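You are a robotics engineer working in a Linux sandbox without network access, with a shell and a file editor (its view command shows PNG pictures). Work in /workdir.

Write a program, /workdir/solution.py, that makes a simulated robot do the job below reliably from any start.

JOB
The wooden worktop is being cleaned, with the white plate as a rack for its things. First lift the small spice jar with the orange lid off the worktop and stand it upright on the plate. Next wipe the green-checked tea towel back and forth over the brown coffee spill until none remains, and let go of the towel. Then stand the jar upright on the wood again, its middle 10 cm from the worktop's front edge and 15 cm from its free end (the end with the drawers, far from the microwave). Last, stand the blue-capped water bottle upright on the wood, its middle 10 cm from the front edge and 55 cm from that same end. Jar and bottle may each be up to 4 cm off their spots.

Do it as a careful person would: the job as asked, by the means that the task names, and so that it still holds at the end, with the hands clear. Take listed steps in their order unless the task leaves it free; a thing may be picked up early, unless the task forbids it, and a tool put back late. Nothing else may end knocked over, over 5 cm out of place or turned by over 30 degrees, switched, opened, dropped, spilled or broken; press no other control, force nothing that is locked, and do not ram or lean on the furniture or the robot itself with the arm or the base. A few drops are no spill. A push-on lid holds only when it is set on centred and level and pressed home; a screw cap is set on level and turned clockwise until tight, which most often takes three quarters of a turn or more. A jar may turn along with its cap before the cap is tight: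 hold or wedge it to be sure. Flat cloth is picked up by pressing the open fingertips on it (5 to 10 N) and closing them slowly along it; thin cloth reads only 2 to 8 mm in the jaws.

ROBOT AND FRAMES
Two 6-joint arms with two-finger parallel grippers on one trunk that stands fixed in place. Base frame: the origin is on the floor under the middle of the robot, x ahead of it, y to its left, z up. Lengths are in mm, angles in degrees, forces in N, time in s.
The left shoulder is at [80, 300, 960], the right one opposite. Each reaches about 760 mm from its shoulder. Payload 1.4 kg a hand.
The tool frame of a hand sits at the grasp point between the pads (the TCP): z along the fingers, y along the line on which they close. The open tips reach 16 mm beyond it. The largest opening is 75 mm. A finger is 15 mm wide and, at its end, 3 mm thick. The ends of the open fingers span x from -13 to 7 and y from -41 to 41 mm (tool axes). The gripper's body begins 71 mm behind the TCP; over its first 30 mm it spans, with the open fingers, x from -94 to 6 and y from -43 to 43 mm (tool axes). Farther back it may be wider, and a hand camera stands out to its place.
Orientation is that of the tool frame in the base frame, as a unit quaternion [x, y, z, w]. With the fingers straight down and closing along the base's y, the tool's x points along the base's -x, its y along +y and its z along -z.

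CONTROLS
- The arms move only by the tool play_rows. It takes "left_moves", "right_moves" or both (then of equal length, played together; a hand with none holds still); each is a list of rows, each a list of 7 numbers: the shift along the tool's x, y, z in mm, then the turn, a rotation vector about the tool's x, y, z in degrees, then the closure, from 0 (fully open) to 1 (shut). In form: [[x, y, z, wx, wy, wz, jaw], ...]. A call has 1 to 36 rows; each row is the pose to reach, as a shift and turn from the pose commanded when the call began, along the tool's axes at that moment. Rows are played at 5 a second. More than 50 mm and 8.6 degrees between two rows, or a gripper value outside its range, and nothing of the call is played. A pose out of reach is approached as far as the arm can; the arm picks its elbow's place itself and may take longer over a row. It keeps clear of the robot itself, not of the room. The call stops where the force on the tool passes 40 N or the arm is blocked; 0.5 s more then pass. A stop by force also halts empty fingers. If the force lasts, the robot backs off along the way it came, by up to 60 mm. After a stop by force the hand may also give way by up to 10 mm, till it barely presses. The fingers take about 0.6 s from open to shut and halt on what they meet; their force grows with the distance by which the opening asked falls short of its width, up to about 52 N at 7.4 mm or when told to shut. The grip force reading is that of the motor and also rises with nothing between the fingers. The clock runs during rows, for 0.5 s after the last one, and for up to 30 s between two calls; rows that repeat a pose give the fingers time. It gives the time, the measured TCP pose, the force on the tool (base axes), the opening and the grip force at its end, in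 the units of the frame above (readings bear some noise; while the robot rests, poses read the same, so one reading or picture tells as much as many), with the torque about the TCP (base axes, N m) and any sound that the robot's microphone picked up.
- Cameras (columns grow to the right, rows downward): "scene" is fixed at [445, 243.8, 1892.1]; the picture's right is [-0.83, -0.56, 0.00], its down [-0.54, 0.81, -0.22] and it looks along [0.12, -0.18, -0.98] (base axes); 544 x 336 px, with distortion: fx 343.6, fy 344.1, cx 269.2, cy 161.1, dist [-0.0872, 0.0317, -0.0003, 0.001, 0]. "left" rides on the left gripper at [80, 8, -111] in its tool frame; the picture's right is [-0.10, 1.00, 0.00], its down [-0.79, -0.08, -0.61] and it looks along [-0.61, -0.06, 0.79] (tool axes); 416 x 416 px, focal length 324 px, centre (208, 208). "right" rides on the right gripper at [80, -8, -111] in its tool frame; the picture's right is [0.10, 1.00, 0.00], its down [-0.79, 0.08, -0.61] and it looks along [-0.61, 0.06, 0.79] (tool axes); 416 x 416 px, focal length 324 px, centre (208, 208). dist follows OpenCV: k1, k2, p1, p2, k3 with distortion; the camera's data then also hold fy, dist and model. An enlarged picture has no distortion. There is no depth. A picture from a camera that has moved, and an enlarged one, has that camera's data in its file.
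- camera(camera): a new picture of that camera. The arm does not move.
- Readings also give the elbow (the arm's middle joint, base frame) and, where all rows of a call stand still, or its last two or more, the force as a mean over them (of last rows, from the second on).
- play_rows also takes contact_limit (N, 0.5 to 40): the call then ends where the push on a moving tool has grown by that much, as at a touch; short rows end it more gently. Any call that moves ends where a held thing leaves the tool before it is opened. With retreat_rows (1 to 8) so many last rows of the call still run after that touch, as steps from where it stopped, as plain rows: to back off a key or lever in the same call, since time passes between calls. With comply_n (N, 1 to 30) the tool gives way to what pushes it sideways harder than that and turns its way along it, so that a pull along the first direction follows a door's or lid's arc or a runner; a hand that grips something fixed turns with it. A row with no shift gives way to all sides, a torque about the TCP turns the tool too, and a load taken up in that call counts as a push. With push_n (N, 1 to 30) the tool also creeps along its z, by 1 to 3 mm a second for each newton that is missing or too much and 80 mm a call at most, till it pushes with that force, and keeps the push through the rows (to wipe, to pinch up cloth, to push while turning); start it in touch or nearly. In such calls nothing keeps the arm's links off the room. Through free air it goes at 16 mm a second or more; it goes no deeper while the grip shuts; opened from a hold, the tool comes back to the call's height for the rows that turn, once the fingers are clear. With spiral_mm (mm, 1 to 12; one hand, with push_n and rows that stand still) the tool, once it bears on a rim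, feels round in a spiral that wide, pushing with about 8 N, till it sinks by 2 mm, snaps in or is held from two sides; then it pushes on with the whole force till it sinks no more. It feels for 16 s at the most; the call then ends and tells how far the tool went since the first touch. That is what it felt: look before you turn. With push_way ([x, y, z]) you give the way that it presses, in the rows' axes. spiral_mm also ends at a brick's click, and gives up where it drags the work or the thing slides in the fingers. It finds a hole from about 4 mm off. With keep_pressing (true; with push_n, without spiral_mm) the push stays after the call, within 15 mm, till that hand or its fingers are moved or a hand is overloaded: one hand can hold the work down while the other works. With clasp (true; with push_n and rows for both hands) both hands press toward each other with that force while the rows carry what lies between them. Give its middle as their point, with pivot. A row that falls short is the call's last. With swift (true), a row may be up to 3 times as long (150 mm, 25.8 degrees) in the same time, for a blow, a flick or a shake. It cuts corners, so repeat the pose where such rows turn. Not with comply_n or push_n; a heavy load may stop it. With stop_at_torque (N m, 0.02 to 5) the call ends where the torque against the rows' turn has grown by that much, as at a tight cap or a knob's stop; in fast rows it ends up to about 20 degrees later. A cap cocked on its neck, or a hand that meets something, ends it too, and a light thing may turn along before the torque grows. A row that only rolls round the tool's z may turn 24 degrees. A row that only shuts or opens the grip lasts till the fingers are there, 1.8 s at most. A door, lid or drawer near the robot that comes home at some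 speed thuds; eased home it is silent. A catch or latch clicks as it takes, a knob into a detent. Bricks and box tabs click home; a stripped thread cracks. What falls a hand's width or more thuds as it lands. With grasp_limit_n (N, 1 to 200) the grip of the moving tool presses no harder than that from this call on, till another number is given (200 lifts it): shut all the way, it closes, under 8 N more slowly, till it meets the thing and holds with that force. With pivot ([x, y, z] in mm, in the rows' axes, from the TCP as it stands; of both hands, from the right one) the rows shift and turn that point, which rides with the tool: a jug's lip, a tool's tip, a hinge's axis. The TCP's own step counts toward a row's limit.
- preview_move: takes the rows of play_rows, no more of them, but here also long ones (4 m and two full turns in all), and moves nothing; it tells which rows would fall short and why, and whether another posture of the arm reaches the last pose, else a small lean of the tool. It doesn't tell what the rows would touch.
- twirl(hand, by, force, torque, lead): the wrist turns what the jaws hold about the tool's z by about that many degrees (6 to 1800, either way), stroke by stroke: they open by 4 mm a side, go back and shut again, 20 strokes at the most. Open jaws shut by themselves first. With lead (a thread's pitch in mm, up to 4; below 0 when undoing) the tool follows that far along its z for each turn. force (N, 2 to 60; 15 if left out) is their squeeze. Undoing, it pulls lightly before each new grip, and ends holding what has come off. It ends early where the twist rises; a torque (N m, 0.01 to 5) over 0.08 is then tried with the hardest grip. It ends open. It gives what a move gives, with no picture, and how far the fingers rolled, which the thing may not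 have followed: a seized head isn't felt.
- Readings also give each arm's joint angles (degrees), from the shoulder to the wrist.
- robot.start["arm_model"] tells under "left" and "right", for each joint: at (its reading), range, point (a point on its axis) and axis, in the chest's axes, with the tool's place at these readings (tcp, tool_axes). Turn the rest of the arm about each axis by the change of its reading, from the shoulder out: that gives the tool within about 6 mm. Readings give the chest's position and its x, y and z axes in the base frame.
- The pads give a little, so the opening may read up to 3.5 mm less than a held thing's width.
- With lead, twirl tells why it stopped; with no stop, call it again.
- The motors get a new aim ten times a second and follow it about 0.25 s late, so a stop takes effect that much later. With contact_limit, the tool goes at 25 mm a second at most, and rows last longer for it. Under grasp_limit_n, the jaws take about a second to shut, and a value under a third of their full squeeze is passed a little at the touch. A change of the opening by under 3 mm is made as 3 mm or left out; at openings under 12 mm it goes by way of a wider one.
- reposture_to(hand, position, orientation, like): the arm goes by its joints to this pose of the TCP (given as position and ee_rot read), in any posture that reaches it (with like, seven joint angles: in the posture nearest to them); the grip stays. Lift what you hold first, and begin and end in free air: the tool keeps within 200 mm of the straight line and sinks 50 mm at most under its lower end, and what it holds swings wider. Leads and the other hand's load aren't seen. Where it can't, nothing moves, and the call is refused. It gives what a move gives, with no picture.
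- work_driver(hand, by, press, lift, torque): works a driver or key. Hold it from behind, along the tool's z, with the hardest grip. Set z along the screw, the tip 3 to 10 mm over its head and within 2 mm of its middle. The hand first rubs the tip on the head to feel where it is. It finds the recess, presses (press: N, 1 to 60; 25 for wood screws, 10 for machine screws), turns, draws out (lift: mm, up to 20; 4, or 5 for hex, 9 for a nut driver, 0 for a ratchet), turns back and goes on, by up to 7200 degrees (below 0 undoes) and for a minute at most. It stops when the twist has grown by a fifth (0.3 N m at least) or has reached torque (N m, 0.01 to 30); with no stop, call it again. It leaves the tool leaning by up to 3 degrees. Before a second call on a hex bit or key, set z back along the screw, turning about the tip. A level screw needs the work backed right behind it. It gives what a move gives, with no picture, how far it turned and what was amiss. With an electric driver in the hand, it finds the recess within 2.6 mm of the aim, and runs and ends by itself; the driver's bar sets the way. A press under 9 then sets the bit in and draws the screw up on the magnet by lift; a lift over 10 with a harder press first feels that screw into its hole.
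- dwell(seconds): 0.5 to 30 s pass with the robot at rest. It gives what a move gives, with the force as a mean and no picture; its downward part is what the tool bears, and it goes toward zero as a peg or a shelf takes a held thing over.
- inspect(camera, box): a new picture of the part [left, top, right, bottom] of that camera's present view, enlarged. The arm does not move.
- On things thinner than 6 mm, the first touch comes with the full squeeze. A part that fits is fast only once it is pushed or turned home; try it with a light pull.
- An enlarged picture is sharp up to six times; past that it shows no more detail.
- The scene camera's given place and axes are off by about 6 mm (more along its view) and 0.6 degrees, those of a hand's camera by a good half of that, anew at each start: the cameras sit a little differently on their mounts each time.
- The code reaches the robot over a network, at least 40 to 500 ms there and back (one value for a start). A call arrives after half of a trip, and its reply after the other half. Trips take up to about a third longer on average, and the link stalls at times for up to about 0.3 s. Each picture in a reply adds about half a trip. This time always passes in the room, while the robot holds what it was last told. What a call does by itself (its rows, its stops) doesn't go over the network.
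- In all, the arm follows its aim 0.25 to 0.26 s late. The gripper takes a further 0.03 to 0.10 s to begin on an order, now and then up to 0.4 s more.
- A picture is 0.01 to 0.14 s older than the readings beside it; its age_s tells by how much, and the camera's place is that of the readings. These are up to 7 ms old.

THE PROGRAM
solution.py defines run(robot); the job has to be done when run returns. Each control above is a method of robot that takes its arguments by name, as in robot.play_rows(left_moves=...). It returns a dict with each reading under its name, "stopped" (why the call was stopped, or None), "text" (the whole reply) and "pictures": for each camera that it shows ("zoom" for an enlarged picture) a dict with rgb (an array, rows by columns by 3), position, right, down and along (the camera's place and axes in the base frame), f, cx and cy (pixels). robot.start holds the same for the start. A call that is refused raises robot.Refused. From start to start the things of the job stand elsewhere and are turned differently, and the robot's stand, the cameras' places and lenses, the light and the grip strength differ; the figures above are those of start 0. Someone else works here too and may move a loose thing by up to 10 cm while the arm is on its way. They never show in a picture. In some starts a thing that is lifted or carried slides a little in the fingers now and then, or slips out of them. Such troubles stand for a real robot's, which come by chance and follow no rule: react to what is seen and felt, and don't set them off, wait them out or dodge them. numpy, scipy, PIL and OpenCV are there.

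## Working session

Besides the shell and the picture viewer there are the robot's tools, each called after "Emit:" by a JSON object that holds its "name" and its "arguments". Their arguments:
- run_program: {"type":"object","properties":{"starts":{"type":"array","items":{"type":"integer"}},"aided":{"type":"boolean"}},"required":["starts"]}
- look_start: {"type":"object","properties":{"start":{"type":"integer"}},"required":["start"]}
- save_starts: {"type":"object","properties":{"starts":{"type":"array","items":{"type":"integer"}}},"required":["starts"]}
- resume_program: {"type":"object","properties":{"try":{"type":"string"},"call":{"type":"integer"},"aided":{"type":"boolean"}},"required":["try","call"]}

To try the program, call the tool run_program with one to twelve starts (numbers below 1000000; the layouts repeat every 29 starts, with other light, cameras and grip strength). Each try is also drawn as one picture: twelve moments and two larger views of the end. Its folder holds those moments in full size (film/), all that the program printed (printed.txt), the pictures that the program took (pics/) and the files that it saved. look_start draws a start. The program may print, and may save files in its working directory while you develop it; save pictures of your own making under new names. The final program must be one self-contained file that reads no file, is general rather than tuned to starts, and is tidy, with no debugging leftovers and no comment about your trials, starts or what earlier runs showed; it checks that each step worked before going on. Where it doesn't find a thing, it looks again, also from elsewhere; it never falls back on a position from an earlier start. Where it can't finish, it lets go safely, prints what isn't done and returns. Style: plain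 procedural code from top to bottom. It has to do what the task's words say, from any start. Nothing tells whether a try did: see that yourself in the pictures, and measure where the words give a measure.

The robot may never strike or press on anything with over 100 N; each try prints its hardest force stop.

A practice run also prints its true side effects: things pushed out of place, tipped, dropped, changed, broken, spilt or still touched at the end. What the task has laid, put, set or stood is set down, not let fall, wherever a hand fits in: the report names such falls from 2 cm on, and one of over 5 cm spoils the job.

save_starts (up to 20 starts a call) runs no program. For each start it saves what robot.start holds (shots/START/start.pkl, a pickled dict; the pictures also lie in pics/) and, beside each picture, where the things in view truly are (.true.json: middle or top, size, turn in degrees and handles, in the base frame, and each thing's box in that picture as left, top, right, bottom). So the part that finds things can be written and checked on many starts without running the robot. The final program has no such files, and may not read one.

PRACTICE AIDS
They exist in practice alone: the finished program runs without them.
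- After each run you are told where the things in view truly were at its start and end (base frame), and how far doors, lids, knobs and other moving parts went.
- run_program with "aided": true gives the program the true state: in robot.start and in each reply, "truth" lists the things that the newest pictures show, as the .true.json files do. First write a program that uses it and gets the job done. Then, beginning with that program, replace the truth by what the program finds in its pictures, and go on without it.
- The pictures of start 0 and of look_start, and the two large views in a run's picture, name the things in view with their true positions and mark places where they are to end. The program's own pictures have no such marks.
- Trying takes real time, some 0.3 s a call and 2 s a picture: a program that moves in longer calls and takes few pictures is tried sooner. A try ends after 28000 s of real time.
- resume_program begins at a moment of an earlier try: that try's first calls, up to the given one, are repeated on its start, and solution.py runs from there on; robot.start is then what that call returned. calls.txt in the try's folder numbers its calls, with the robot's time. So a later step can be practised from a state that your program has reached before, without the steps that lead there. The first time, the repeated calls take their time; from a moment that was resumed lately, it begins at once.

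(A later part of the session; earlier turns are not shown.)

View /workdir/tmp/v.png

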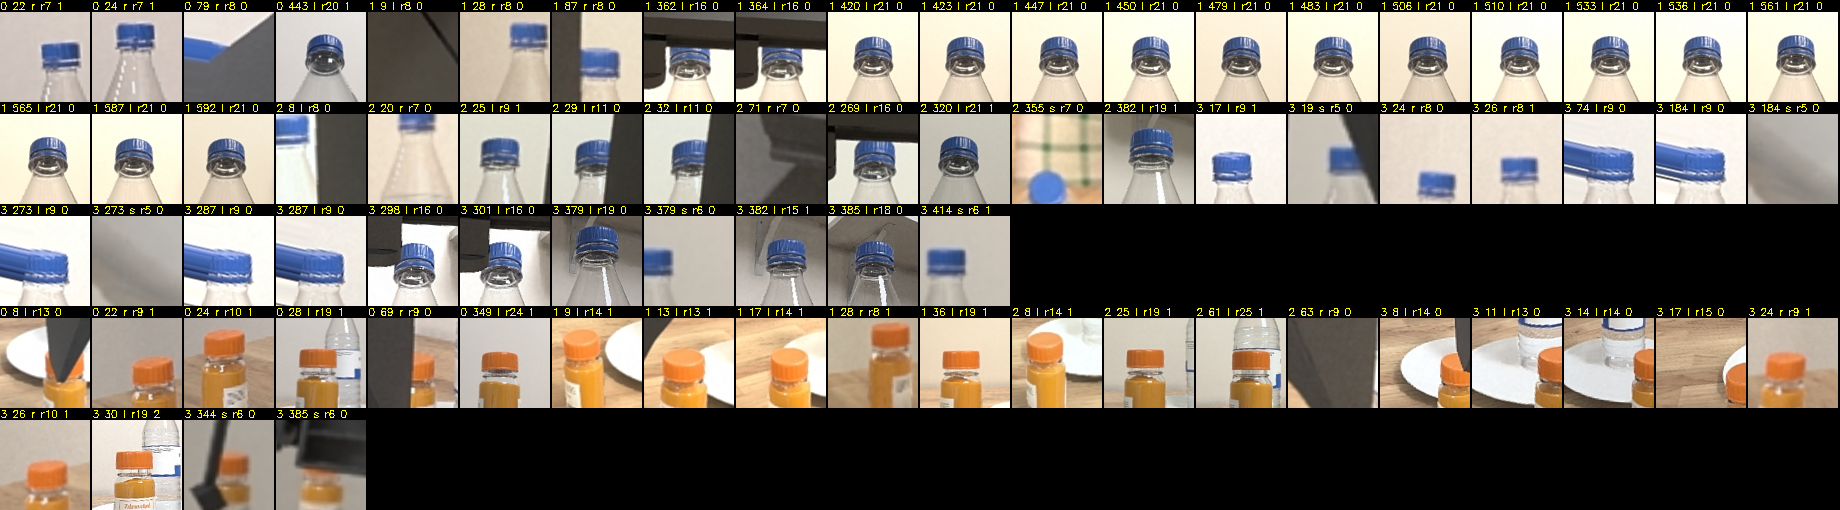

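```bash
cd /workdir && cat build.sh && wc -l src/* && cat src/a_head.py src/b_geom.py src/c_see.py
```

```text
#!/bin/bash
# usage: build.sh [debug]
cd /workdir
cat src/a_head.py src/b_geom.py src/c_see.py src/d_arm.py src/e_track.py src/f_plan.py src/g_job.py > solution.py
if [ "$1" = debug ]; then cat src/y_steps.py src/z_debug.py >> solution.py; fi
python3 -m py_compile solution.py && wc -l solution.py
   22 src/a_head.py
   76 src/b_geom.py
  255 src/c_see.py
  176 src/d_arm.py
  130 src/e_track.py
   49 src/f_plan.py
  341 src/g_job.py
    1 src/y_steps.py
   47 src/z_debug.py
 1097 total
"""Rack the spice jar on the plate, wipe up the coffee, then stand jar and bottle on their spots.

Lengths are in mm and angles in degrees, in the robot's base frame. The left hand moves the jar
and the bottle, the right hand wipes. Everything is found in the pictures.
"""
import cv2
import numpy as np
from scipy import ndimage
from scipy.optimize import least_squares, lsq_linear
from scipy.spatial.transform import Rotation

# The worktop and the things on it. Heights are counted from each thing's foot.
TOP = 910.0
TOP_THICKNESS = 40.0
PLATE_FLOOR = 6.0
PLATE = dict(name="plate", radius=99.5, height=20.0, mark_z=19.0, size_error=0.04)
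JAR = dict(name="jar", radius=21.5, height=103.0, mark_z=95.0, size_error=0.05, lid_radius=18.8, lid_half=8.0,
           weight=1.2, squeeze=35.0, held_width=42.0, grasps=[(58, 58, 0), (66, 64, 0), (74, 70, 0), (45, 58, 0)])
BOTTLE = dict(name="bottle", radius=32.0, height=217.0, mark_z=209.0, size_error=0.08, lid_radius=14.9, lid_half=8.0,
              weight=5.0, squeeze=26.0, held_width=56.0, grasps=[(80, 120, 0), (88, 124, 0), (94, 128, 2), (96, 130, 7), (65, 120, 0)])

UP = np.array([0.0, 0.0, 1.0])


# ---------------------------------------------------------------- geometry

def unit(v):
    return np.asarray(v, float) / np.linalg.norm(v)


def at(xy, z):
    return np.array([xy[0], xy[1], z], float)


def turn(degrees):
    """Rotation matrix of a rotation vector."""
    return Rotation.from_rotvec(degrees, degrees=True).as_matrix()


def turn_of(matrix):
    return Rotation.from_matrix(matrix).as_rotvec(degrees=True)


def facing(yaw, pitch, roll=0.0):
    """Tool orientation with the fingers raised by pitch from straight down, toward yaw."""
    return Rotation.from_euler("ZYZ", [yaw, 180 - pitch, roll], degrees=True).as_matrix()


def heading(yaw):
    return np.array([np.cos(np.radians(yaw)), np.sin(np.radians(yaw)), 0.0])


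def ring(centre, radius, axis=UP, count=72):
    first = unit(np.cross(axis, [0.3, 0.9, 0.1]))
    angle = np.linspace(0, 2 * np.pi, count, endpoint=False)[:, None]
    return centre + radius * (np.cos(angle) * first + np.sin(angle) * np.cross(axis, first))


def view_of(picture):
    """A picture with its camera: the columns of axes are right, down and along."""
    axes = np.array([picture["right"], picture["down"], picture["along"]], float).T
    return dict(rgb=picture["rgb"].astype(np.float32), at=np.array(picture["position"], float),
                axes=Rotation.from_matrix(axes).as_matrix(), dist=np.array(picture.get("dist", np.zeros(5)), float),
                f=np.array([picture["f"], picture.get("fy", picture["f"])]), c=np.array([picture["cx"], picture["cy"]]) - 0.5)


def project(view, points):
    """Pixels of points; what lies behind the camera or far off its axis lands far outside."""
    local = (np.asarray(points, float) - view["at"]) @ view["axes"]
    depth = np.maximum(local[..., 2], 1e-3)
    x, y = np.clip(local[..., 0] / depth, -50, 50), np.clip(local[..., 1] / depth, -50, 50)
    k1, k2, p1, p2, k3 = view["dist"]
    r2 = np.minimum(x * x + y * y, 1.5)
    gain = 1 + r2 * (k1 + r2 * (k2 + r2 * k3))
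    bent = np.stack([x * gain + 2 * p1 * x * y + p2 * (r2 + 2 * x * x), y * gain + 2 * p2 * x * y + p1 * (r2 + 2 * y * y)], -1)
    return bent * view["f"] + view["c"]


def rays(view, pixels):
    """Directions through pixels, scaled to a depth of one."""
    plain = ((np.asarray(pixels, float) - view["c"]) / view["f"]).reshape(-1, 1, 2)
    xy = cv2.undistortPoints(plain, np.eye(3), view["dist"]).reshape(-1, 2)
    return (np.c_[xy, np.ones(len(xy))] @ view["axes"].T).reshape(np.shape(pixels)[:-1] + (3,))


def on_level(view, pixels, z):
    ray = rays(view, pixels)
    return view["at"] + ray * (z - view["at"][2]) / np.minimum(ray[..., 2:], -1e-3)


def in_frame(view, pixels, margin=1):
    rows, columns = view["rgb"].shape[:2]
    return np.all((pixels >= margin) & (pixels <= np.array([columns, rows]) - 1 - margin), -1)


def sample(image, pixels):
    grid = np.asarray(pixels, np.float32)
    return cv2.remap(image, grid[..., 0], grid[..., 1], cv2.INTER_LINEAR, borderMode=cv2.BORDER_REPLICATE)


# ---------------------------------------------------------------- finding things in a picture

def finger_tips(rgb):
    """Pixels of the two open fingertips in a hand camera's picture, or None."""
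    bright = cv2.GaussianBlur(rgb.max(2), (0, 0), 0.8)
    body = np.median(bright[-60:, 100:-100])
    dark = cv2.morphologyEx((bright < body + 55).astype(np.uint8), cv2.MORPH_OPEN, np.ones((3, 3), np.uint8))
    labels, _ = ndimage.label(dark)
    hand = labels == np.bincount(labels[-40:][dark[-40:] > 0], minlength=1).argmax()
    tips = []
    for first, last in ((70, 208), (208, 346)):
        rows, columns = np.nonzero(hand[:, first:last])
        if not len(rows) or not 135 < rows.min() < 205:
            return None
        end = columns[rows <= rows.min() + 5]
        if np.ptp(end) > 16:
            return None
        tips.append([end.mean() + first, rows.min()])
    return np.array(tips)


def colour_score(view, thing):
    """How orange (jar) or blue (bottle) each pixel is, plain and relative to its brightness."""
    red, green, blue = cv2.split(cv2.GaussianBlur(view["rgb"], (0, 0), 0.7))
    plain = red - (green + blue) / 2 if thing is JAR else blue - (red + green) / 2
    return plain, plain / (np.maximum(red, blue) + 12)


def edge_points(view, score, points, normals, span, step):
    """Where score drops most steeply, by at least step, along the normals through points."""
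    offsets = np.arange(-span - 2, span + 2.01, 0.5)
    lines = points[:, None] + offsets[None, :, None] * normals[:, None]
    profile = sample(score, lines)
    drop = profile[:, :-8] - profile[:, 8:]
    steep = (profile[:, 2:-6] - profile[:, 6:-2]) * np.exp(-0.3 * (offsets[4:-4] / span) ** 2)
    best = np.clip(steep.argmax(1), 1, steep.shape[1] - 2)
    index = np.arange(len(points))
    before, peak, after = (steep[index, best + k] for k in (-1, 0, 1))
    shift = np.clip(0.5 * (before - after) / np.minimum(before - 2 * peak + after, -1e-6), -1, 1)
    found = points + (offsets[4:-4][best] + 0.5 * shift)[:, None] * normals
    beyond = sample(view["rgb"], (found + 3 * normals)[None])[0]
    on_robot = (beyond.max(1) < 100) & (np.ptp(beyond, axis=1) < 22)
    return found, (drop[index, best] > step) & in_frame(view, found, 3) & ~on_robot


def lid_outline(view, thing, centre, normals, axis=UP):
    """The points of the lid's outline that have these outward normals."""
    rims = np.vstack([ring(centre + side * thing["lid_half"] * axis, thing["lid_radius"], axis) for side in (-1, 1)])
    pixels = project(view, rims)
    return pixels[(pixels @ normals.T).argmax(0)]


def fit_lid(view, thing, score, centre):
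    """Fit the lid's outline near centre; gives its middle and the share of the outline that matches."""
    middle = project(view, centre)
    upward = unit(project(view, centre + 5 * UP) - middle + 1e-6)
    angle = np.arctan2(upward[1], upward[0]) + np.radians(np.linspace(-115, 115, 31))
    normals = np.c_[np.cos(angle), np.sin(angle)]
    for reach in (0.45, 0.25, 0.12):
        size = view["f"][0] * thing["lid_radius"] / np.linalg.norm(centre - view["at"])
        outline = lid_outline(view, thing, centre, normals)
        inside = np.median(sample(score, (0.6 * outline + 0.4 * project(view, centre))[None]))
        points, good = edge_points(view, score, outline, normals, max(2.0, reach * size), 0.2 * max(inside, 30))
        if good.sum() < 12:
            return centre, 0.0

        def miss(c):
            return ((lid_outline(view, thing, c, normals) - points) * normals).sum(1)[good]
        tolerance = 0.5 + 0.02 * size
        start = centre
        centre = start + least_squares(lambda d: np.r_[miss(start + d), d / 300], np.zeros(3), loss="soft_l1",
                                       f_scale=tolerance / 2, diff_step=None, x_scale=5.0, max_nfev=15).x
    return centre, float((abs(miss(centre)) < 1.5 * tolerance).sum() / len(normals))


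def looks_like_lid(view, thing, score, centre):
    """Whether the outline is filled with the lid's colour, which ends there (unlike label or contents)."""
    middle = project(view, centre)
    normals = ring(np.zeros(3), 1.0, count=24)[:, :2]
    spokes = lid_outline(view, thing, centre, normals) - middle
    upward = normals @ unit(project(view, centre + 5 * UP) - middle + 1e-6)
    within = np.array([middle + k * spokes[upward > 0.45] for k in (0.45, 0.6, 0.75)])
    inside = sample(score, within)
    outside = sample(score, np.array([middle + k * spokes + 2 * normals for k in (1.3, 1.6, 1.9)]))
    ground = np.median(outside)
    contrast = np.median(inside) - ground
    red, green, blue = np.median(sample(view["rgb"], within), (0, 1))
    return (contrast > 20 and np.percentile(inside, 10) - ground > 0.55 * contrast
            and np.sort(outside[:, upward > -0.6].ravel())[-3] - ground < 0.3 * contrast
            and (thing is BOTTLE or green - blue < 0.54 * (red - blue)))


def lid_candidates(view, thing):
    """Middles of everything in the picture that has the colour and outline of the thing's lid."""
    plain, relative = colour_score(view, thing)
    limit = 0.25 if thing is BOTTLE else max(0.42, np.percentile(relative, 80) + 0.12)
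    mask = cv2.morphologyEx(((relative > limit) & (plain > 25)).astype(np.uint8), cv2.MORPH_OPEN, np.ones((3, 3), np.uint8))
    labels, count = ndimage.label(mask)
    areas = np.bincount(labels.ravel(), minlength=count + 1)[1:]
    found = []
    for label in np.argsort(-areas)[:6] + 1:
        pixels = np.argwhere(labels == label)[:, ::-1].astype(float)
        if len(pixels) < 25:
            continue
        ray = rays(view, pixels.mean(0))
        upward = unit(project(view, view["at"] + 300 * ray + 5 * UP) - pixels.mean(0) + 1e-6)
        across = np.array([upward[1], -upward[0]])
        along, side = pixels @ upward, pixels @ across
        head = side[along > along.max() - 0.5 * np.ptp(side)]
        size = (np.ptp(head) + 1) / 2
        steep = abs(unit(ray)[2])
        rise = size * (steep + thing["lid_half"] / thing["lid_radius"] * np.sqrt(1 - steep ** 2))
        ray = rays(view, (along.max() - rise) * upward + (head.min() + head.max()) / 2 * across)
        centre, share = fit_lid(view, thing, plain, view["at"] + ray * view["f"][0] * thing["lid_radius"] / size)
        if share > 0.6 and looks_like_lid(view, thing, plain, centre):
            found.append((share, centre))
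    return [centre for _, centre in sorted(found, key=lambda item: -item[0])]


def top_view(view, low, high, z, step):
    """The picture as seen from above on level z: grid of places, their colours, and which are in view."""
    x, y = np.meshgrid(np.arange(low[0], high[0], step), np.arange(low[1], high[1], step), indexing="ij")
    places = np.stack([x, y, np.full(x.shape, z)], -1)
    pixels = project(view, places)
    colours = sample(view["rgb"], pixels)
    robot = (colours.max(2) < 100) & (np.ptp(colours, axis=2) < 22)
    return places, colours, in_frame(view, pixels) & ~robot


def whiteness(rgb):
    return rgb[..., 2] - 0.55 * rgb[..., 0]


def fit_plate(view, centre):
    """Fit the plate's rim near centre; gives its middle and the share of the rim that matches."""
    score = cv2.GaussianBlur(whiteness(view["rgb"]), (0, 0), 0.7)
    for reach in (14.0, 7.0, 3.5):
        rim = project(view, ring(centre, PLATE["radius"]))
        tangents = np.roll(rim, -1, 0) - np.roll(rim, 1, 0)
        normals = tangents[:, ::-1] * [1, -1] / np.linalg.norm(tangents, axis=1)[:, None]
        normals *= np.sign(((rim - rim.mean(0)) * normals).sum())
        scale = view["f"][0] / np.linalg.norm(centre - view["at"])
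        points, good = edge_points(view, score, rim, normals, max(2.0, reach * scale), 18)
        if good.sum() < 25:
            return centre, 0.0

        def miss(c):
            return ((project(view, ring(c, PLATE["radius"])) - points) * normals).sum(1)[good]
        start = centre
        centre = start + least_squares(lambda d: np.r_[miss(start + d), d / 100], np.zeros(3), loss="soft_l1",
                                       f_scale=0.5, x_scale=5.0, max_nfev=15).x
    return centre, float((abs(miss(centre)) < 1.0 + 0.8 * scale).sum() / len(rim))


def plate_candidates(view):
    """The middle of the plate's rim, if the picture shows it well."""
    step = 5.0
    places, colours, seen = top_view(view, (380, -400), (1100, 650), TOP + PLATE["mark_z"], step)
    white = np.clip((colours[..., 2] / (colours[..., 0] + 1) - 0.72) / 0.12, -1, 1) * seen
    radius = step * np.hypot(*np.mgrid[-26:27, -26:27])
    inner, outer = (radius > 50) & (radius < 92), (radius > 108) & (radius < 130)
    match = cv2.filter2D(white.astype(np.float32), -1, inner / inner.sum() - outer / outer.sum(), borderType=cv2.BORDER_CONSTANT)
    if match.max() < 0.6:
        return []
    centre, share = fit_plate(view, places[np.unravel_index(match.argmax(), match.shape)])
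    return [centre] if share > 0.45 and unit(view["at"] - centre)[2] > 0.4 else []


def in_shade_of(view, places, centre, radius, height):
    """Which places an upright cylinder hides from the camera."""
    reach = (view["at"][:2] - places[..., :2]) * min(1.0, height / (view["at"][2] - TOP))
    share = np.clip(((centre - places[..., :2]) * reach).sum(-1) / ((reach ** 2).sum(-1) + 1e-6), 0, 1)
    return np.linalg.norm(places[..., :2] + share[..., None] * reach - centre, axis=-1) < radius


def edge_votes(view, levels, axis, inward, span, blocks):
    """How much the picture favours wood beginning at each level along a base axis, on the side inward."""
    rgb = cv2.GaussianBlur(view["rgb"], (0, 0), 1.0)
    points = np.zeros((len(levels), 100, 3))
    points[..., axis], points[..., 1 - axis] = levels[:, None], np.linspace(*span, 100)
    side_shows = inward * (levels - view["at"][axis]) > 0
    points[..., 2] = np.where(side_shows, TOP - TOP_THICKNESS, TOP)[:, None]
    pixels = project(view, points)
    colours = sample(rgb, pixels)
    warmth = (colours[..., 0] - colours[..., 2]) / (colours.sum(2) + 30)
    seen = in_frame(view, pixels) & ndimage.minimum_filter1d(colours.max(2) > 85, 7, axis=0)
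    for block in blocks:
        seen &= ~in_shade_of(view, on_level(view, pixels, TOP), *block)
    outside, inside, beyond = (np.clip(np.arange(len(levels)) + inward * k, 0, len(levels) - 1) for k in (-5, 5, 25))
    rise = np.minimum(warmth[inside], np.where(seen[beyond], warmth[beyond], 1)) - warmth[outside]
    return (np.clip(rise, -0.1, 0.1) * (seen[inside] & seen[outside])).sum(1)


def find_edge(views, axis, inward, span, blocks):
    """Where the worktop ends along a base axis, or None."""
    levels = np.arange(250.0, 800.0, 1.5)
    votes = sum(edge_votes(view, levels, axis, inward, span, blocks) for view in views)
    near = abs(levels - levels[votes.argmax()]) < 20
    if votes.max() < max(2.0, 2 * votes[~near].max()):
        return None
    return float(np.average(levels, weights=near * np.maximum(votes - 0.5 * votes.max(), 0)))


def tints(view, low, high, z, step, blocks):
    """A top view whose colours are logarithms relative to the wood, without what the blocks hide."""
    places, colours, seen = top_view(view, low, high, z, step)
    seen = ndimage.binary_erosion(seen, iterations=int(4 / step) + 1, border_value=1)
    for block in blocks:
        seen &= ~in_shade_of(view, places, *block)
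    colours = np.log(colours + 4)
    warmth = colours[..., 0] - colours[..., 2]
    wood = seen & (warmth > 0.24) & (warmth < 0.75)
    if wood.sum() * step ** 2 < 3000:
        return places, 0 * colours, seen & False
    return places, colours - np.median(colours[wood], 0), seen


def largest_patch(mask, weights):
    labels, count = ndimage.label(mask)
    return (labels == 1 + np.argmax(ndimage.sum(weights, labels, range(1, count + 1)))) if count else mask


def find_towel(view, front, blocks):
    """The places on a grid of 3 mm, and which of them the towel is seen to cover."""
    places, tint, seen = tints(view, (front, -700), (front + 500, 300), TOP + 4, 3.0, blocks)
    red, green, blue = cv2.split(cv2.GaussianBlur(tint, (0, 0), 0.7))
    pale = seen & (green - red > 0.085)
    stripes = ndimage.binary_opening(pale & (green - red > 0.17) & (2 * green - red - blue > 0.07), np.ones((2, 2)))
    cloth = ndimage.binary_closing(pale & ndimage.binary_dilation(stripes, iterations=15), iterations=3)
    cloth = largest_patch(ndimage.binary_opening(cloth, iterations=3), stripes)
    return places, ndimage.binary_fill_holes(cloth) & ((cloth & stripes).sum() > 60)


def find_spill(view, front, blocks):
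    """Places covered by the pool of coffee."""
    places, tint, seen = tints(view, (front + 8, -500), (front + 350, 400), TOP, 2.0, blocks)
    brown = seen & (tint[..., 1] - tint[..., 0] < -0.2) & (tint[..., 0] < -0.2)
    brown = ndimage.binary_opening(brown, iterations=2)
    return places[largest_patch(brown, brown)][:, :2]


def find_stains(view, low, high, blocks):
    """The places between two corners, which of them show bare wood or coffee, and which show coffee."""
    places, tint, seen = tints(view, low, high, TOP, 1.0, blocks)
    red, green, blue = cv2.split(cv2.GaussianBlur(tint, (0, 0), 0.8))
    cloth = ndimage.binary_opening(seen & (green - red > 0.085) & (blue - green > 0.04), iterations=3)
    free = seen & (ndimage.distance_transform_edt(~cloth) > 20) if cloth.any() else seen
    brown, wood = red - 1.5 * blue, free
    for _ in range(2):
        ground = cv2.GaussianBlur(brown * wood, (0, 0), 22) / (cv2.GaussianBlur(wood.astype(np.float32), (0, 0), 22) + 1e-6)
        wood = free & (brown - ground < 0.12)
    spot = cv2.getStructuringElement(cv2.MORPH_ELLIPSE, (5, 5))
    return places[..., :2], free, ndimage.binary_opening(free & (brown - ground > 0.26) & (red - blue > 0.1), spot)
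```

```bash
cd /workdir && cat src/d_arm.py src/e_track.py src/f_plan.py
```

```text
# ---------------------------------------------------------------- moving the arms

JOINTS = [0, 1, 3, 4, 5, 6]
STIFFNESS = np.array([80.0, 80.0, 80.0, 10.0, 10.0, 10.0])   # N m per radian
FRICTION = np.array([0.4, 0.7, 0.6, 0.6, 0.45, 0.3])         # degrees by which a joint trails
ELBOW_LIMIT = 19.0
OPEN = 75.0

state = {}


class Trouble(Exception):
    """A step has failed and cannot be mended."""


def chain(hand, q):
    """Position and orientation of the tool at joint angles q, and its Jacobian (per radian)."""
    model = state[hand]["model"]
    rotation, shift, points, axes = np.eye(3), state["chest"].copy(), [], []
    for angle, joint in zip(q, JOINTS):
        point, axis = np.array(model["point"][joint]), unit(model["axis"][joint])
        points.append(rotation @ point + shift)
        axes.append(rotation @ axis)
        step = cv2.Rodrigues(axis * np.radians(angle - model["at"][joint]))[0]
        shift = shift + rotation @ (point - step @ point)
        rotation = rotation @ step
    position = rotation @ model["tcp"] + shift
    jacobian = np.vstack([np.cross(axes, position - np.array(points)).T, np.array(axes).T])
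    return position, rotation @ state[hand]["tool_axes"], jacobian


def solve(hand, position, orientation, q):
    """Joint angles near q for a pose, and by how many mm they fall short of it."""
    low, high = state[hand]["limits"]
    weights = np.array([1, 1, 1, 200, 200, 200.0])
    q = np.clip(q, low, high)
    for _ in range(40):
        p, r, jacobian = chain(hand, q)
        miss = weights * np.r_[position - p, cv2.Rodrigues(orientation @ r.T)[0].ravel()]
        system = np.vstack([np.radians(jacobian * weights[:, None]), 0.1 * np.eye(6)])
        bounds = (np.maximum(low - q, -15), np.minimum(high - q, 15))
        step = lsq_linear(system, np.r_[miss, np.zeros(6)], bounds, method="bvls").x
        q = q + step
        if abs(step).max() < 0.01:
            break
    return q, float(np.linalg.norm(miss))


def reachable(hand, position, orientation):
    seed = np.array([0.0, 25.0, 80.0, 20.0, 90.0, 0.0])
    return solve(hand, position, orientation, seed)[1] < 1.0


def bearing(hand, point):
    """The yaw in which the arm stretches toward a point."""
    way = np.asarray(point)[:2] - state[hand]["pivot"]
    return float(np.degrees(np.arctan2(way[1], way[0])))


def read(reply):
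    state["reply"] = reply
    for hand in ("left", "right"):
        state[hand]["q"] = np.array(reply[hand + "_joint angles"], float)[JOINTS]
        state[hand]["width"] = reply[hand + "_gripper_width"]
    return reply


def prepare(robot):
    state.clear()
    start = robot.start
    state.update(robot=robot, chest=np.array(start["chest position"], float))
    for hand in ("left", "right"):
        model = start["arm_model"][hand]
        limits = np.array(model["range"], float)[JOINTS].T + [[1.5], [-1.5]]
        limits[0, 2] = ELBOW_LIMIT
        state[hand] = dict(model=model, limits=limits, pivot=(state["chest"] + model["point"][0])[:2], jaw=0.0,
                           tool_axes=Rotation.from_matrix(np.array(model["tool_axes"]).T).as_matrix(),
                           offsets=np.zeros(6), push=np.zeros(3), trim=np.zeros(6))
    read(start)
    for hand in ("left", "right"):
        adopt_pose(hand)


def pose(hand):
    """Where the tool is, with the joints' calibrated offsets."""
    return chain(hand, state[hand]["q"] + state[hand]["offsets"])[:2]


def give(hand, q, push):
    """By how much the soft joints must be led for the tool to exert the force push."""
    return np.degrees(chain(hand, q)[2][:3].T @ push / 1000 / STIFFNESS)


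def adopt_pose(hand):
    """Take the present pose as the arm's aim, as is needed after a call was cut short."""
    arm = state[hand]
    arm["aim"], arm["trim"] = arm["q"] + arm["offsets"], np.zeros(6)
    arm["command"] = arm["q"] + give(hand, arm["aim"], arm["push"])


def play(hand, commands, jaws, **options):
    """Play joint commands as rows; says whether all were played."""
    arm = state[hand]
    steps, last = [], arm["command"]
    for command, jaw in zip(commands, jaws):
        (p0, r0, _), (p1, r1, _) = chain(hand, last), chain(hand, command)
        count = int(max(np.linalg.norm(p1 - p0) / 46, np.linalg.norm(turn_of(r0.T @ r1)) / 8)) + 1
        steps += [(last + (command - last) * (k + 1) / count, jaw) for k in range(count)]
        last = command
    for first in range(0, len(steps), 36):
        p0, r0, _ = chain(hand, arm["command"])
        rows = []
        for command, jaw in steps[first:first + 36]:
            p, r, _ = chain(hand, command)
            rows.append([float(v) for v in (*(r0.T @ (p - p0)), *turn_of(r0.T @ r), jaw)])
        reply = read(state["robot"].play_rows(**{hand + "_moves": rows}, **options))
        arm["command"], arm["jaw"] = command, jaw
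        if reply["stopped"] or "out of reach" in reply["text"]:
            if "now the measured one" in reply["text"]:
                arm["push"] = np.zeros(3)
            adopt_pose(hand)
            return False
    return True


def command_for(hand, q, push, trim):
    low, high = state[hand]["limits"]
    return np.clip(q - state[hand]["offsets"] + give(hand, q, push) + trim, low, high)


def move(hand, *poses, speed=150.0, push=None, jaw=None, **options):
    """Go through the poses on straight lines, starting and ending gently, at speed mm/s."""
    arm = state[hand]
    poses = [chain(hand, arm["aim"])[:2], *poses]
    lengths = [max(np.linalg.norm(p1 - p0), 4 * np.linalg.norm(turn_of(r0.T @ r1)), 1e-3)
               for (p0, r0), (p1, r1) in zip(poses, poses[1:])]
    marks = np.r_[0, np.cumsum(lengths)]
    push = arm["push"] if push is None else np.asarray(push, float)
    jaw = arm["jaw"] if jaw is None else jaw
    count = int(max(5 * marks[-1] / speed, np.linalg.norm(push - arm["push"]))) + 3
    pace = np.minimum(np.minimum(np.arange(count) + 1, count - np.arange(count) - 0.5), 3)
    shares = np.cumsum(pace) / pace.sum()
    q, trim, commands = arm["aim"], arm["trim"], []
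    for share in shares:
        leg = min(np.searchsorted(marks, share * marks[-1]) - 1, len(lengths) - 1)
        part = (share * marks[-1] - marks[leg]) / lengths[leg]
        (p0, r0), (p1, r1) = poses[leg:leg + 2]
        before, (q, _) = q, solve(hand, p0 + part * (p1 - p0), r0 @ turn(part * turn_of(r0.T @ r1)), q)
        trim = trim + (np.sign(q - before) * FRICTION - trim) * np.minimum(abs(q - before) / 1.0, 1)
        commands.append(command_for(hand, q, arm["push"] + share * (push - arm["push"]), trim))
    jaws = arm["jaw"] + shares * (jaw - arm["jaw"])
    arm.update(aim=q, trim=trim, push=push)
    return play(hand, commands, np.clip(jaws, 0, 1), **options)


def settle(hand, tolerance=(4.0, 2.0, 4.0), tries=5):
    """Lead each joint on until the tool is at its aim, within tolerance (ahead, sideways, up)."""
    arm = state[hand]
    goal, goal_turn, _ = chain(hand, arm["aim"])
    for attempt in range(tries + 1):
        position, orientation = pose(hand)
        miss = turn([0, 0, -bearing(hand, goal)]) @ (goal - position)
        if np.all(abs(miss) <= tolerance) and np.linalg.norm(turn_of(goal_turn @ orientation.T)) < 1.5:
            return True
        if attempt == tries:
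            return False
        lag = arm["aim"] - arm["q"] - arm["offsets"]
        lead = arm["command"] - arm["q"] - give(hand, arm["aim"], arm["push"])
        way = np.sign(lag)
        wanted = way * np.maximum(way * lead, FRICTION)
        arm["trim"] = np.clip(np.where(abs(lag) > 0.12, wanted, lead - lag), -3.5, 3.5)
        command = command_for(hand, arm["aim"], arm["push"], arm["trim"])
        if not play(hand, [(arm["command"] + command) / 2, command], [arm["jaw"]] * 2):
            return False


# ---------------------------------------------------------------- keeping track of things
# One Kalman filter holds the errors of the joints and cameras and the places of the things,
# so that every picture of a thing also calibrates the camera that took it.

SLOTS = dict(left=np.r_[0:12], right=np.r_[12:24], scene=np.r_[24:30], jar=np.r_[30:32], bottle=np.r_[32:34], plate=np.r_[34:36])
FINGER_TIPS = np.array([[4.2, -39.4, 16.0], [4.2, 39.4, 16.0]])


def begin_tracking():
    hand = [1.0, 1.0, 1.0, 2.2, 2.2, 3.0] + [3.0] * 3 + [0.4] * 3
    state.update(belief=np.zeros(36), doubt=np.diag(np.square(2 * hand + [7.0] * 3 + [0.6] * 3 + [1.0] * 6)),
                 known=set(), held=None, views=[])


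def place(thing):
    return state["belief"][SLOTS[thing["name"]]].copy()


def set_place(thing, xy, spread, belief=None, doubt=None):
    slots = SLOTS[thing["name"]]
    belief, doubt = (state["belief"], state["doubt"]) if belief is None else (belief, doubt)
    belief[slots], doubt[slots], doubt[:, slots] = xy[:2], 0, 0
    doubt[slots, slots] = spread ** 2


def floor_at(xy):
    """Height of what a thing stands on there: the plate or the wood."""
    on_plate = "plate" in state["known"] and np.linalg.norm(xy[:2] - place(PLATE)) < PLATE["radius"]
    return TOP + PLATE_FLOOR * on_plate


def corrected(view, belief=None):
    """The view with its camera where the filter believes it to be."""
    error = (state["belief"] if belief is None else belief)[SLOTS[view["camera"]]]
    position, axes = view["at"], view["axes"]
    if view["camera"] != "scene":
        (p0, r0), (p1, r1, _) = view["tool"], chain(view["camera"], view["q"] + error[:6])
        position, axes = p1 + r1 @ r0.T @ (position - p0), r1 @ r0.T @ axes
    return dict(view, at=position + axes @ error[-6:-3], axes=axes @ turn(error[-3:]))


def weigh(miss, slots, belief, doubt):
    """The belief and doubt after a measurement whose scaled residual is miss(belief), and its surprise."""
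    guess = belief
    for _ in range(3):
        residual, slope = miss(guess), np.zeros((len(miss(guess)), len(belief)))
        for slot in slots:
            slope[:, slot] = (residual - miss(guess + 0.01 * (np.arange(len(belief)) == slot))) / 0.01
        news = residual + slope @ (guess - belief)
        spread = slope @ doubt @ slope.T + np.eye(len(news))
        surprise = news @ np.linalg.solve(spread, news)
        spread += np.eye(len(news)) * max(0.0, surprise / 6 - 1)
        gain = doubt @ slope.T @ np.linalg.inv(spread)
        guess = belief + gain @ news
    return guess, doubt - gain @ slope @ doubt, surprise


def accept(belief, doubt):
    state.update(belief=belief, doubt=(doubt + doubt.T) / 2)
    for hand in ("left", "right"):
        arm, offsets = state[hand], belief[SLOTS[hand][:6]]
        arm.update(aim=arm["aim"] + offsets - arm["offsets"], offsets=offsets)


def track_fingers(view):
    tips = finger_tips(view["rgb"]) if state[view["camera"]]["width"] > OPEN - 1 else None
    if tips is None:
        return

    def miss(belief):
        position, orientation, _ = chain(view["camera"], view["q"] + belief[SLOTS[view["camera"]][:6]])
        return (tips - project(corrected(view, belief), position + FINGER_TIPS @ orientation.T)).ravel() / 1.5
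    belief, doubt, surprise = weigh(miss, SLOTS[view["camera"]][6:], state["belief"], state["doubt"])
    if surprise < 15:
        accept(belief, doubt)


def track(view, thing):
    """Look for the upright thing in the view and learn from it; says whether it was found."""
    seen_from = corrected(view)
    slots = np.r_[SLOTS[view["camera"]], SLOTS[thing["name"]]]
    candidates = plate_candidates(seen_from) if thing is PLATE else lid_candidates(seen_from, thing)
    for moved in (False, True) if thing["name"] in state["known"] else (True,):
        for centre in candidates:
            belief, doubt = state["belief"].copy(), state["doubt"].copy()
            if moved:
                set_place(thing, centre, 200.0, belief, doubt)
            z = (TOP if thing is PLATE else floor_at(belief[slots[-2:]])) + thing["mark_z"]
            seen = (centre - seen_from["at"]) @ seen_from["axes"]

            def miss(guess):
                camera = corrected(view, guess)
                expected = (at(guess[slots[-2:]], z) - camera["at"]) @ camera["axes"]
                aside = (unit(seen) - unit(expected))[:2] / (0.003 + 0.4 / np.linalg.norm(seen))
                return np.r_[aside, np.log(np.linalg.norm(seen) / np.linalg.norm(expected)) / thing["size_error"]]
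            belief, doubt, surprise = weigh(miss, slots, belief, doubt)
            likely = thing["name"] not in state["known"] or np.linalg.norm(belief[slots[-2:]] - place(thing)) < 170
            if surprise < (7 if moved else 14) and likely and 400 < belief[slots[-2]] < 1150:
                accept(belief, doubt)
                state["known"].add(thing["name"])
                return True
    return False


def snap(camera, box=None):
    """A new picture, or an enlarged part of one, with the arm's pose as read."""
    robot = state["robot"]
    picture = robot.inspect(camera=camera, box=box)["pictures"]["zoom"] if box else robot.camera(camera=camera)["pictures"][camera]
    view = dict(view_of(picture), camera=camera)
    if camera != "scene":
        view.update(q=state[camera]["q"], tool=chain(camera, state[camera]["q"])[:2])
    return view


def look(camera, things=(JAR, PLATE, BOTTLE)):
    """Take a picture and track the things in it; gives the names of those that it shows."""
    view = state["view"] = snap(camera)
    if camera != "scene":
        joints = SLOTS[camera][:6]
        state["doubt"][joints, joints] += np.square([0.05, 0.05, 0.05, 0.15, 0.15, 0.2])
        track_fingers(view)
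    return {thing["name"] for thing in things if thing is not state["held"] and track(view, thing)}


def blocks(margin=0.0, without=None):
    """The standing things as cylinders: middle, radius and height."""
    return [(place(thing), thing["radius"] + margin, thing["height"] + margin) for thing in (PLATE, JAR, BOTTLE)
            if thing["name"] in state["known"] and thing is not without and thing is not state["held"]]


# ---------------------------------------------------------------- keeping clear

# The hand as spheres in the tool frame: x, y, z and radius.
HAND = np.array([[0, 38, 8, 7], [0, -38, 8, 7], [-15, 36, -25, 14], [-15, -36, -25, 14], [-25, 35, -65, 26], [-25, -35, -65, 26],
                 [-70, 30, -85, 28], [-70, -30, -85, 28], [35, 0, -125, 25], [80, 0, -111, 22], [-44, 0, -140, 45],
                 [-44, 0, -200, 45], [-30, 0, -260, 45]], float)


def clearance(position, orientation, obstacles):
    """Least gap between the hand, with what it holds, and upright cylinders."""
    centres = position + HAND[:, :3] @ orientation.T
    gaps = [100.0]
    for middle, radius, height in obstacles:
        aside, above = np.linalg.norm(centres[:, :2] - middle, axis=1) - radius, centres[:, 2] - TOP - height
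        apart = np.where((aside > 0) & (above > 0), np.hypot(aside, above), np.maximum(aside, above))
        gaps.append((apart - HAND[:, 3]).min() * (1 if height > 60 else 4))
        if state["held"] and height > 60:
            gaps.append(np.linalg.norm(position[:2] - middle) - radius - state["held"]["radius"])
    return min(gaps)


def way_through(corners, start, goal):
    """Poses every 20 mm along the corners, turning evenly from orientation start to goal."""
    marks = np.r_[0, np.cumsum(np.linalg.norm(np.diff(corners, axis=0), axis=1) + 1e-6)]
    shares = np.linspace(0, 1, int(marks[-1] / 20) + 2)[1:]
    return [(np.array([np.interp(share * marks[-1], marks, column) for column in np.transpose(corners)]),
             start @ turn(share * turn_of(start.T @ goal))) for share in shares]


def route(hand, position, orientation, detours):
    """The shortest way to a pose, straight or by one of the detours, that keeps well clear of the things."""
    here, start = chain(hand, state[hand]["aim"])[:2]
    best, best_mark = None, -np.inf
    for detour in [np.zeros(3), *detours]:
        way = way_through([here, (here + position) / 2 + detour, position], start, orientation)
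        gaps = np.array([clearance(p, r, blocks()) for p, r in way])
        mark = min(gaps.min(), 35) + np.minimum(gaps, 35).mean() - 0.05 * np.linalg.norm(detour)
        if mark > best_mark and (best is None or reachable(hand, *way[len(way) // 2])):
            best, best_mark = way, mark
    return best


def travel(hand, position, orientation, **options):
    """Take the empty hand to a pose, round or over the things."""
    back = -heading(bearing(hand, position))
    detours = [rise * UP + away * back for rise in (0, 60, 140) for away in (0, 80, 160)][1:]
    return move(hand, *route(hand, position, orientation, detours), speed=200, **options)
```

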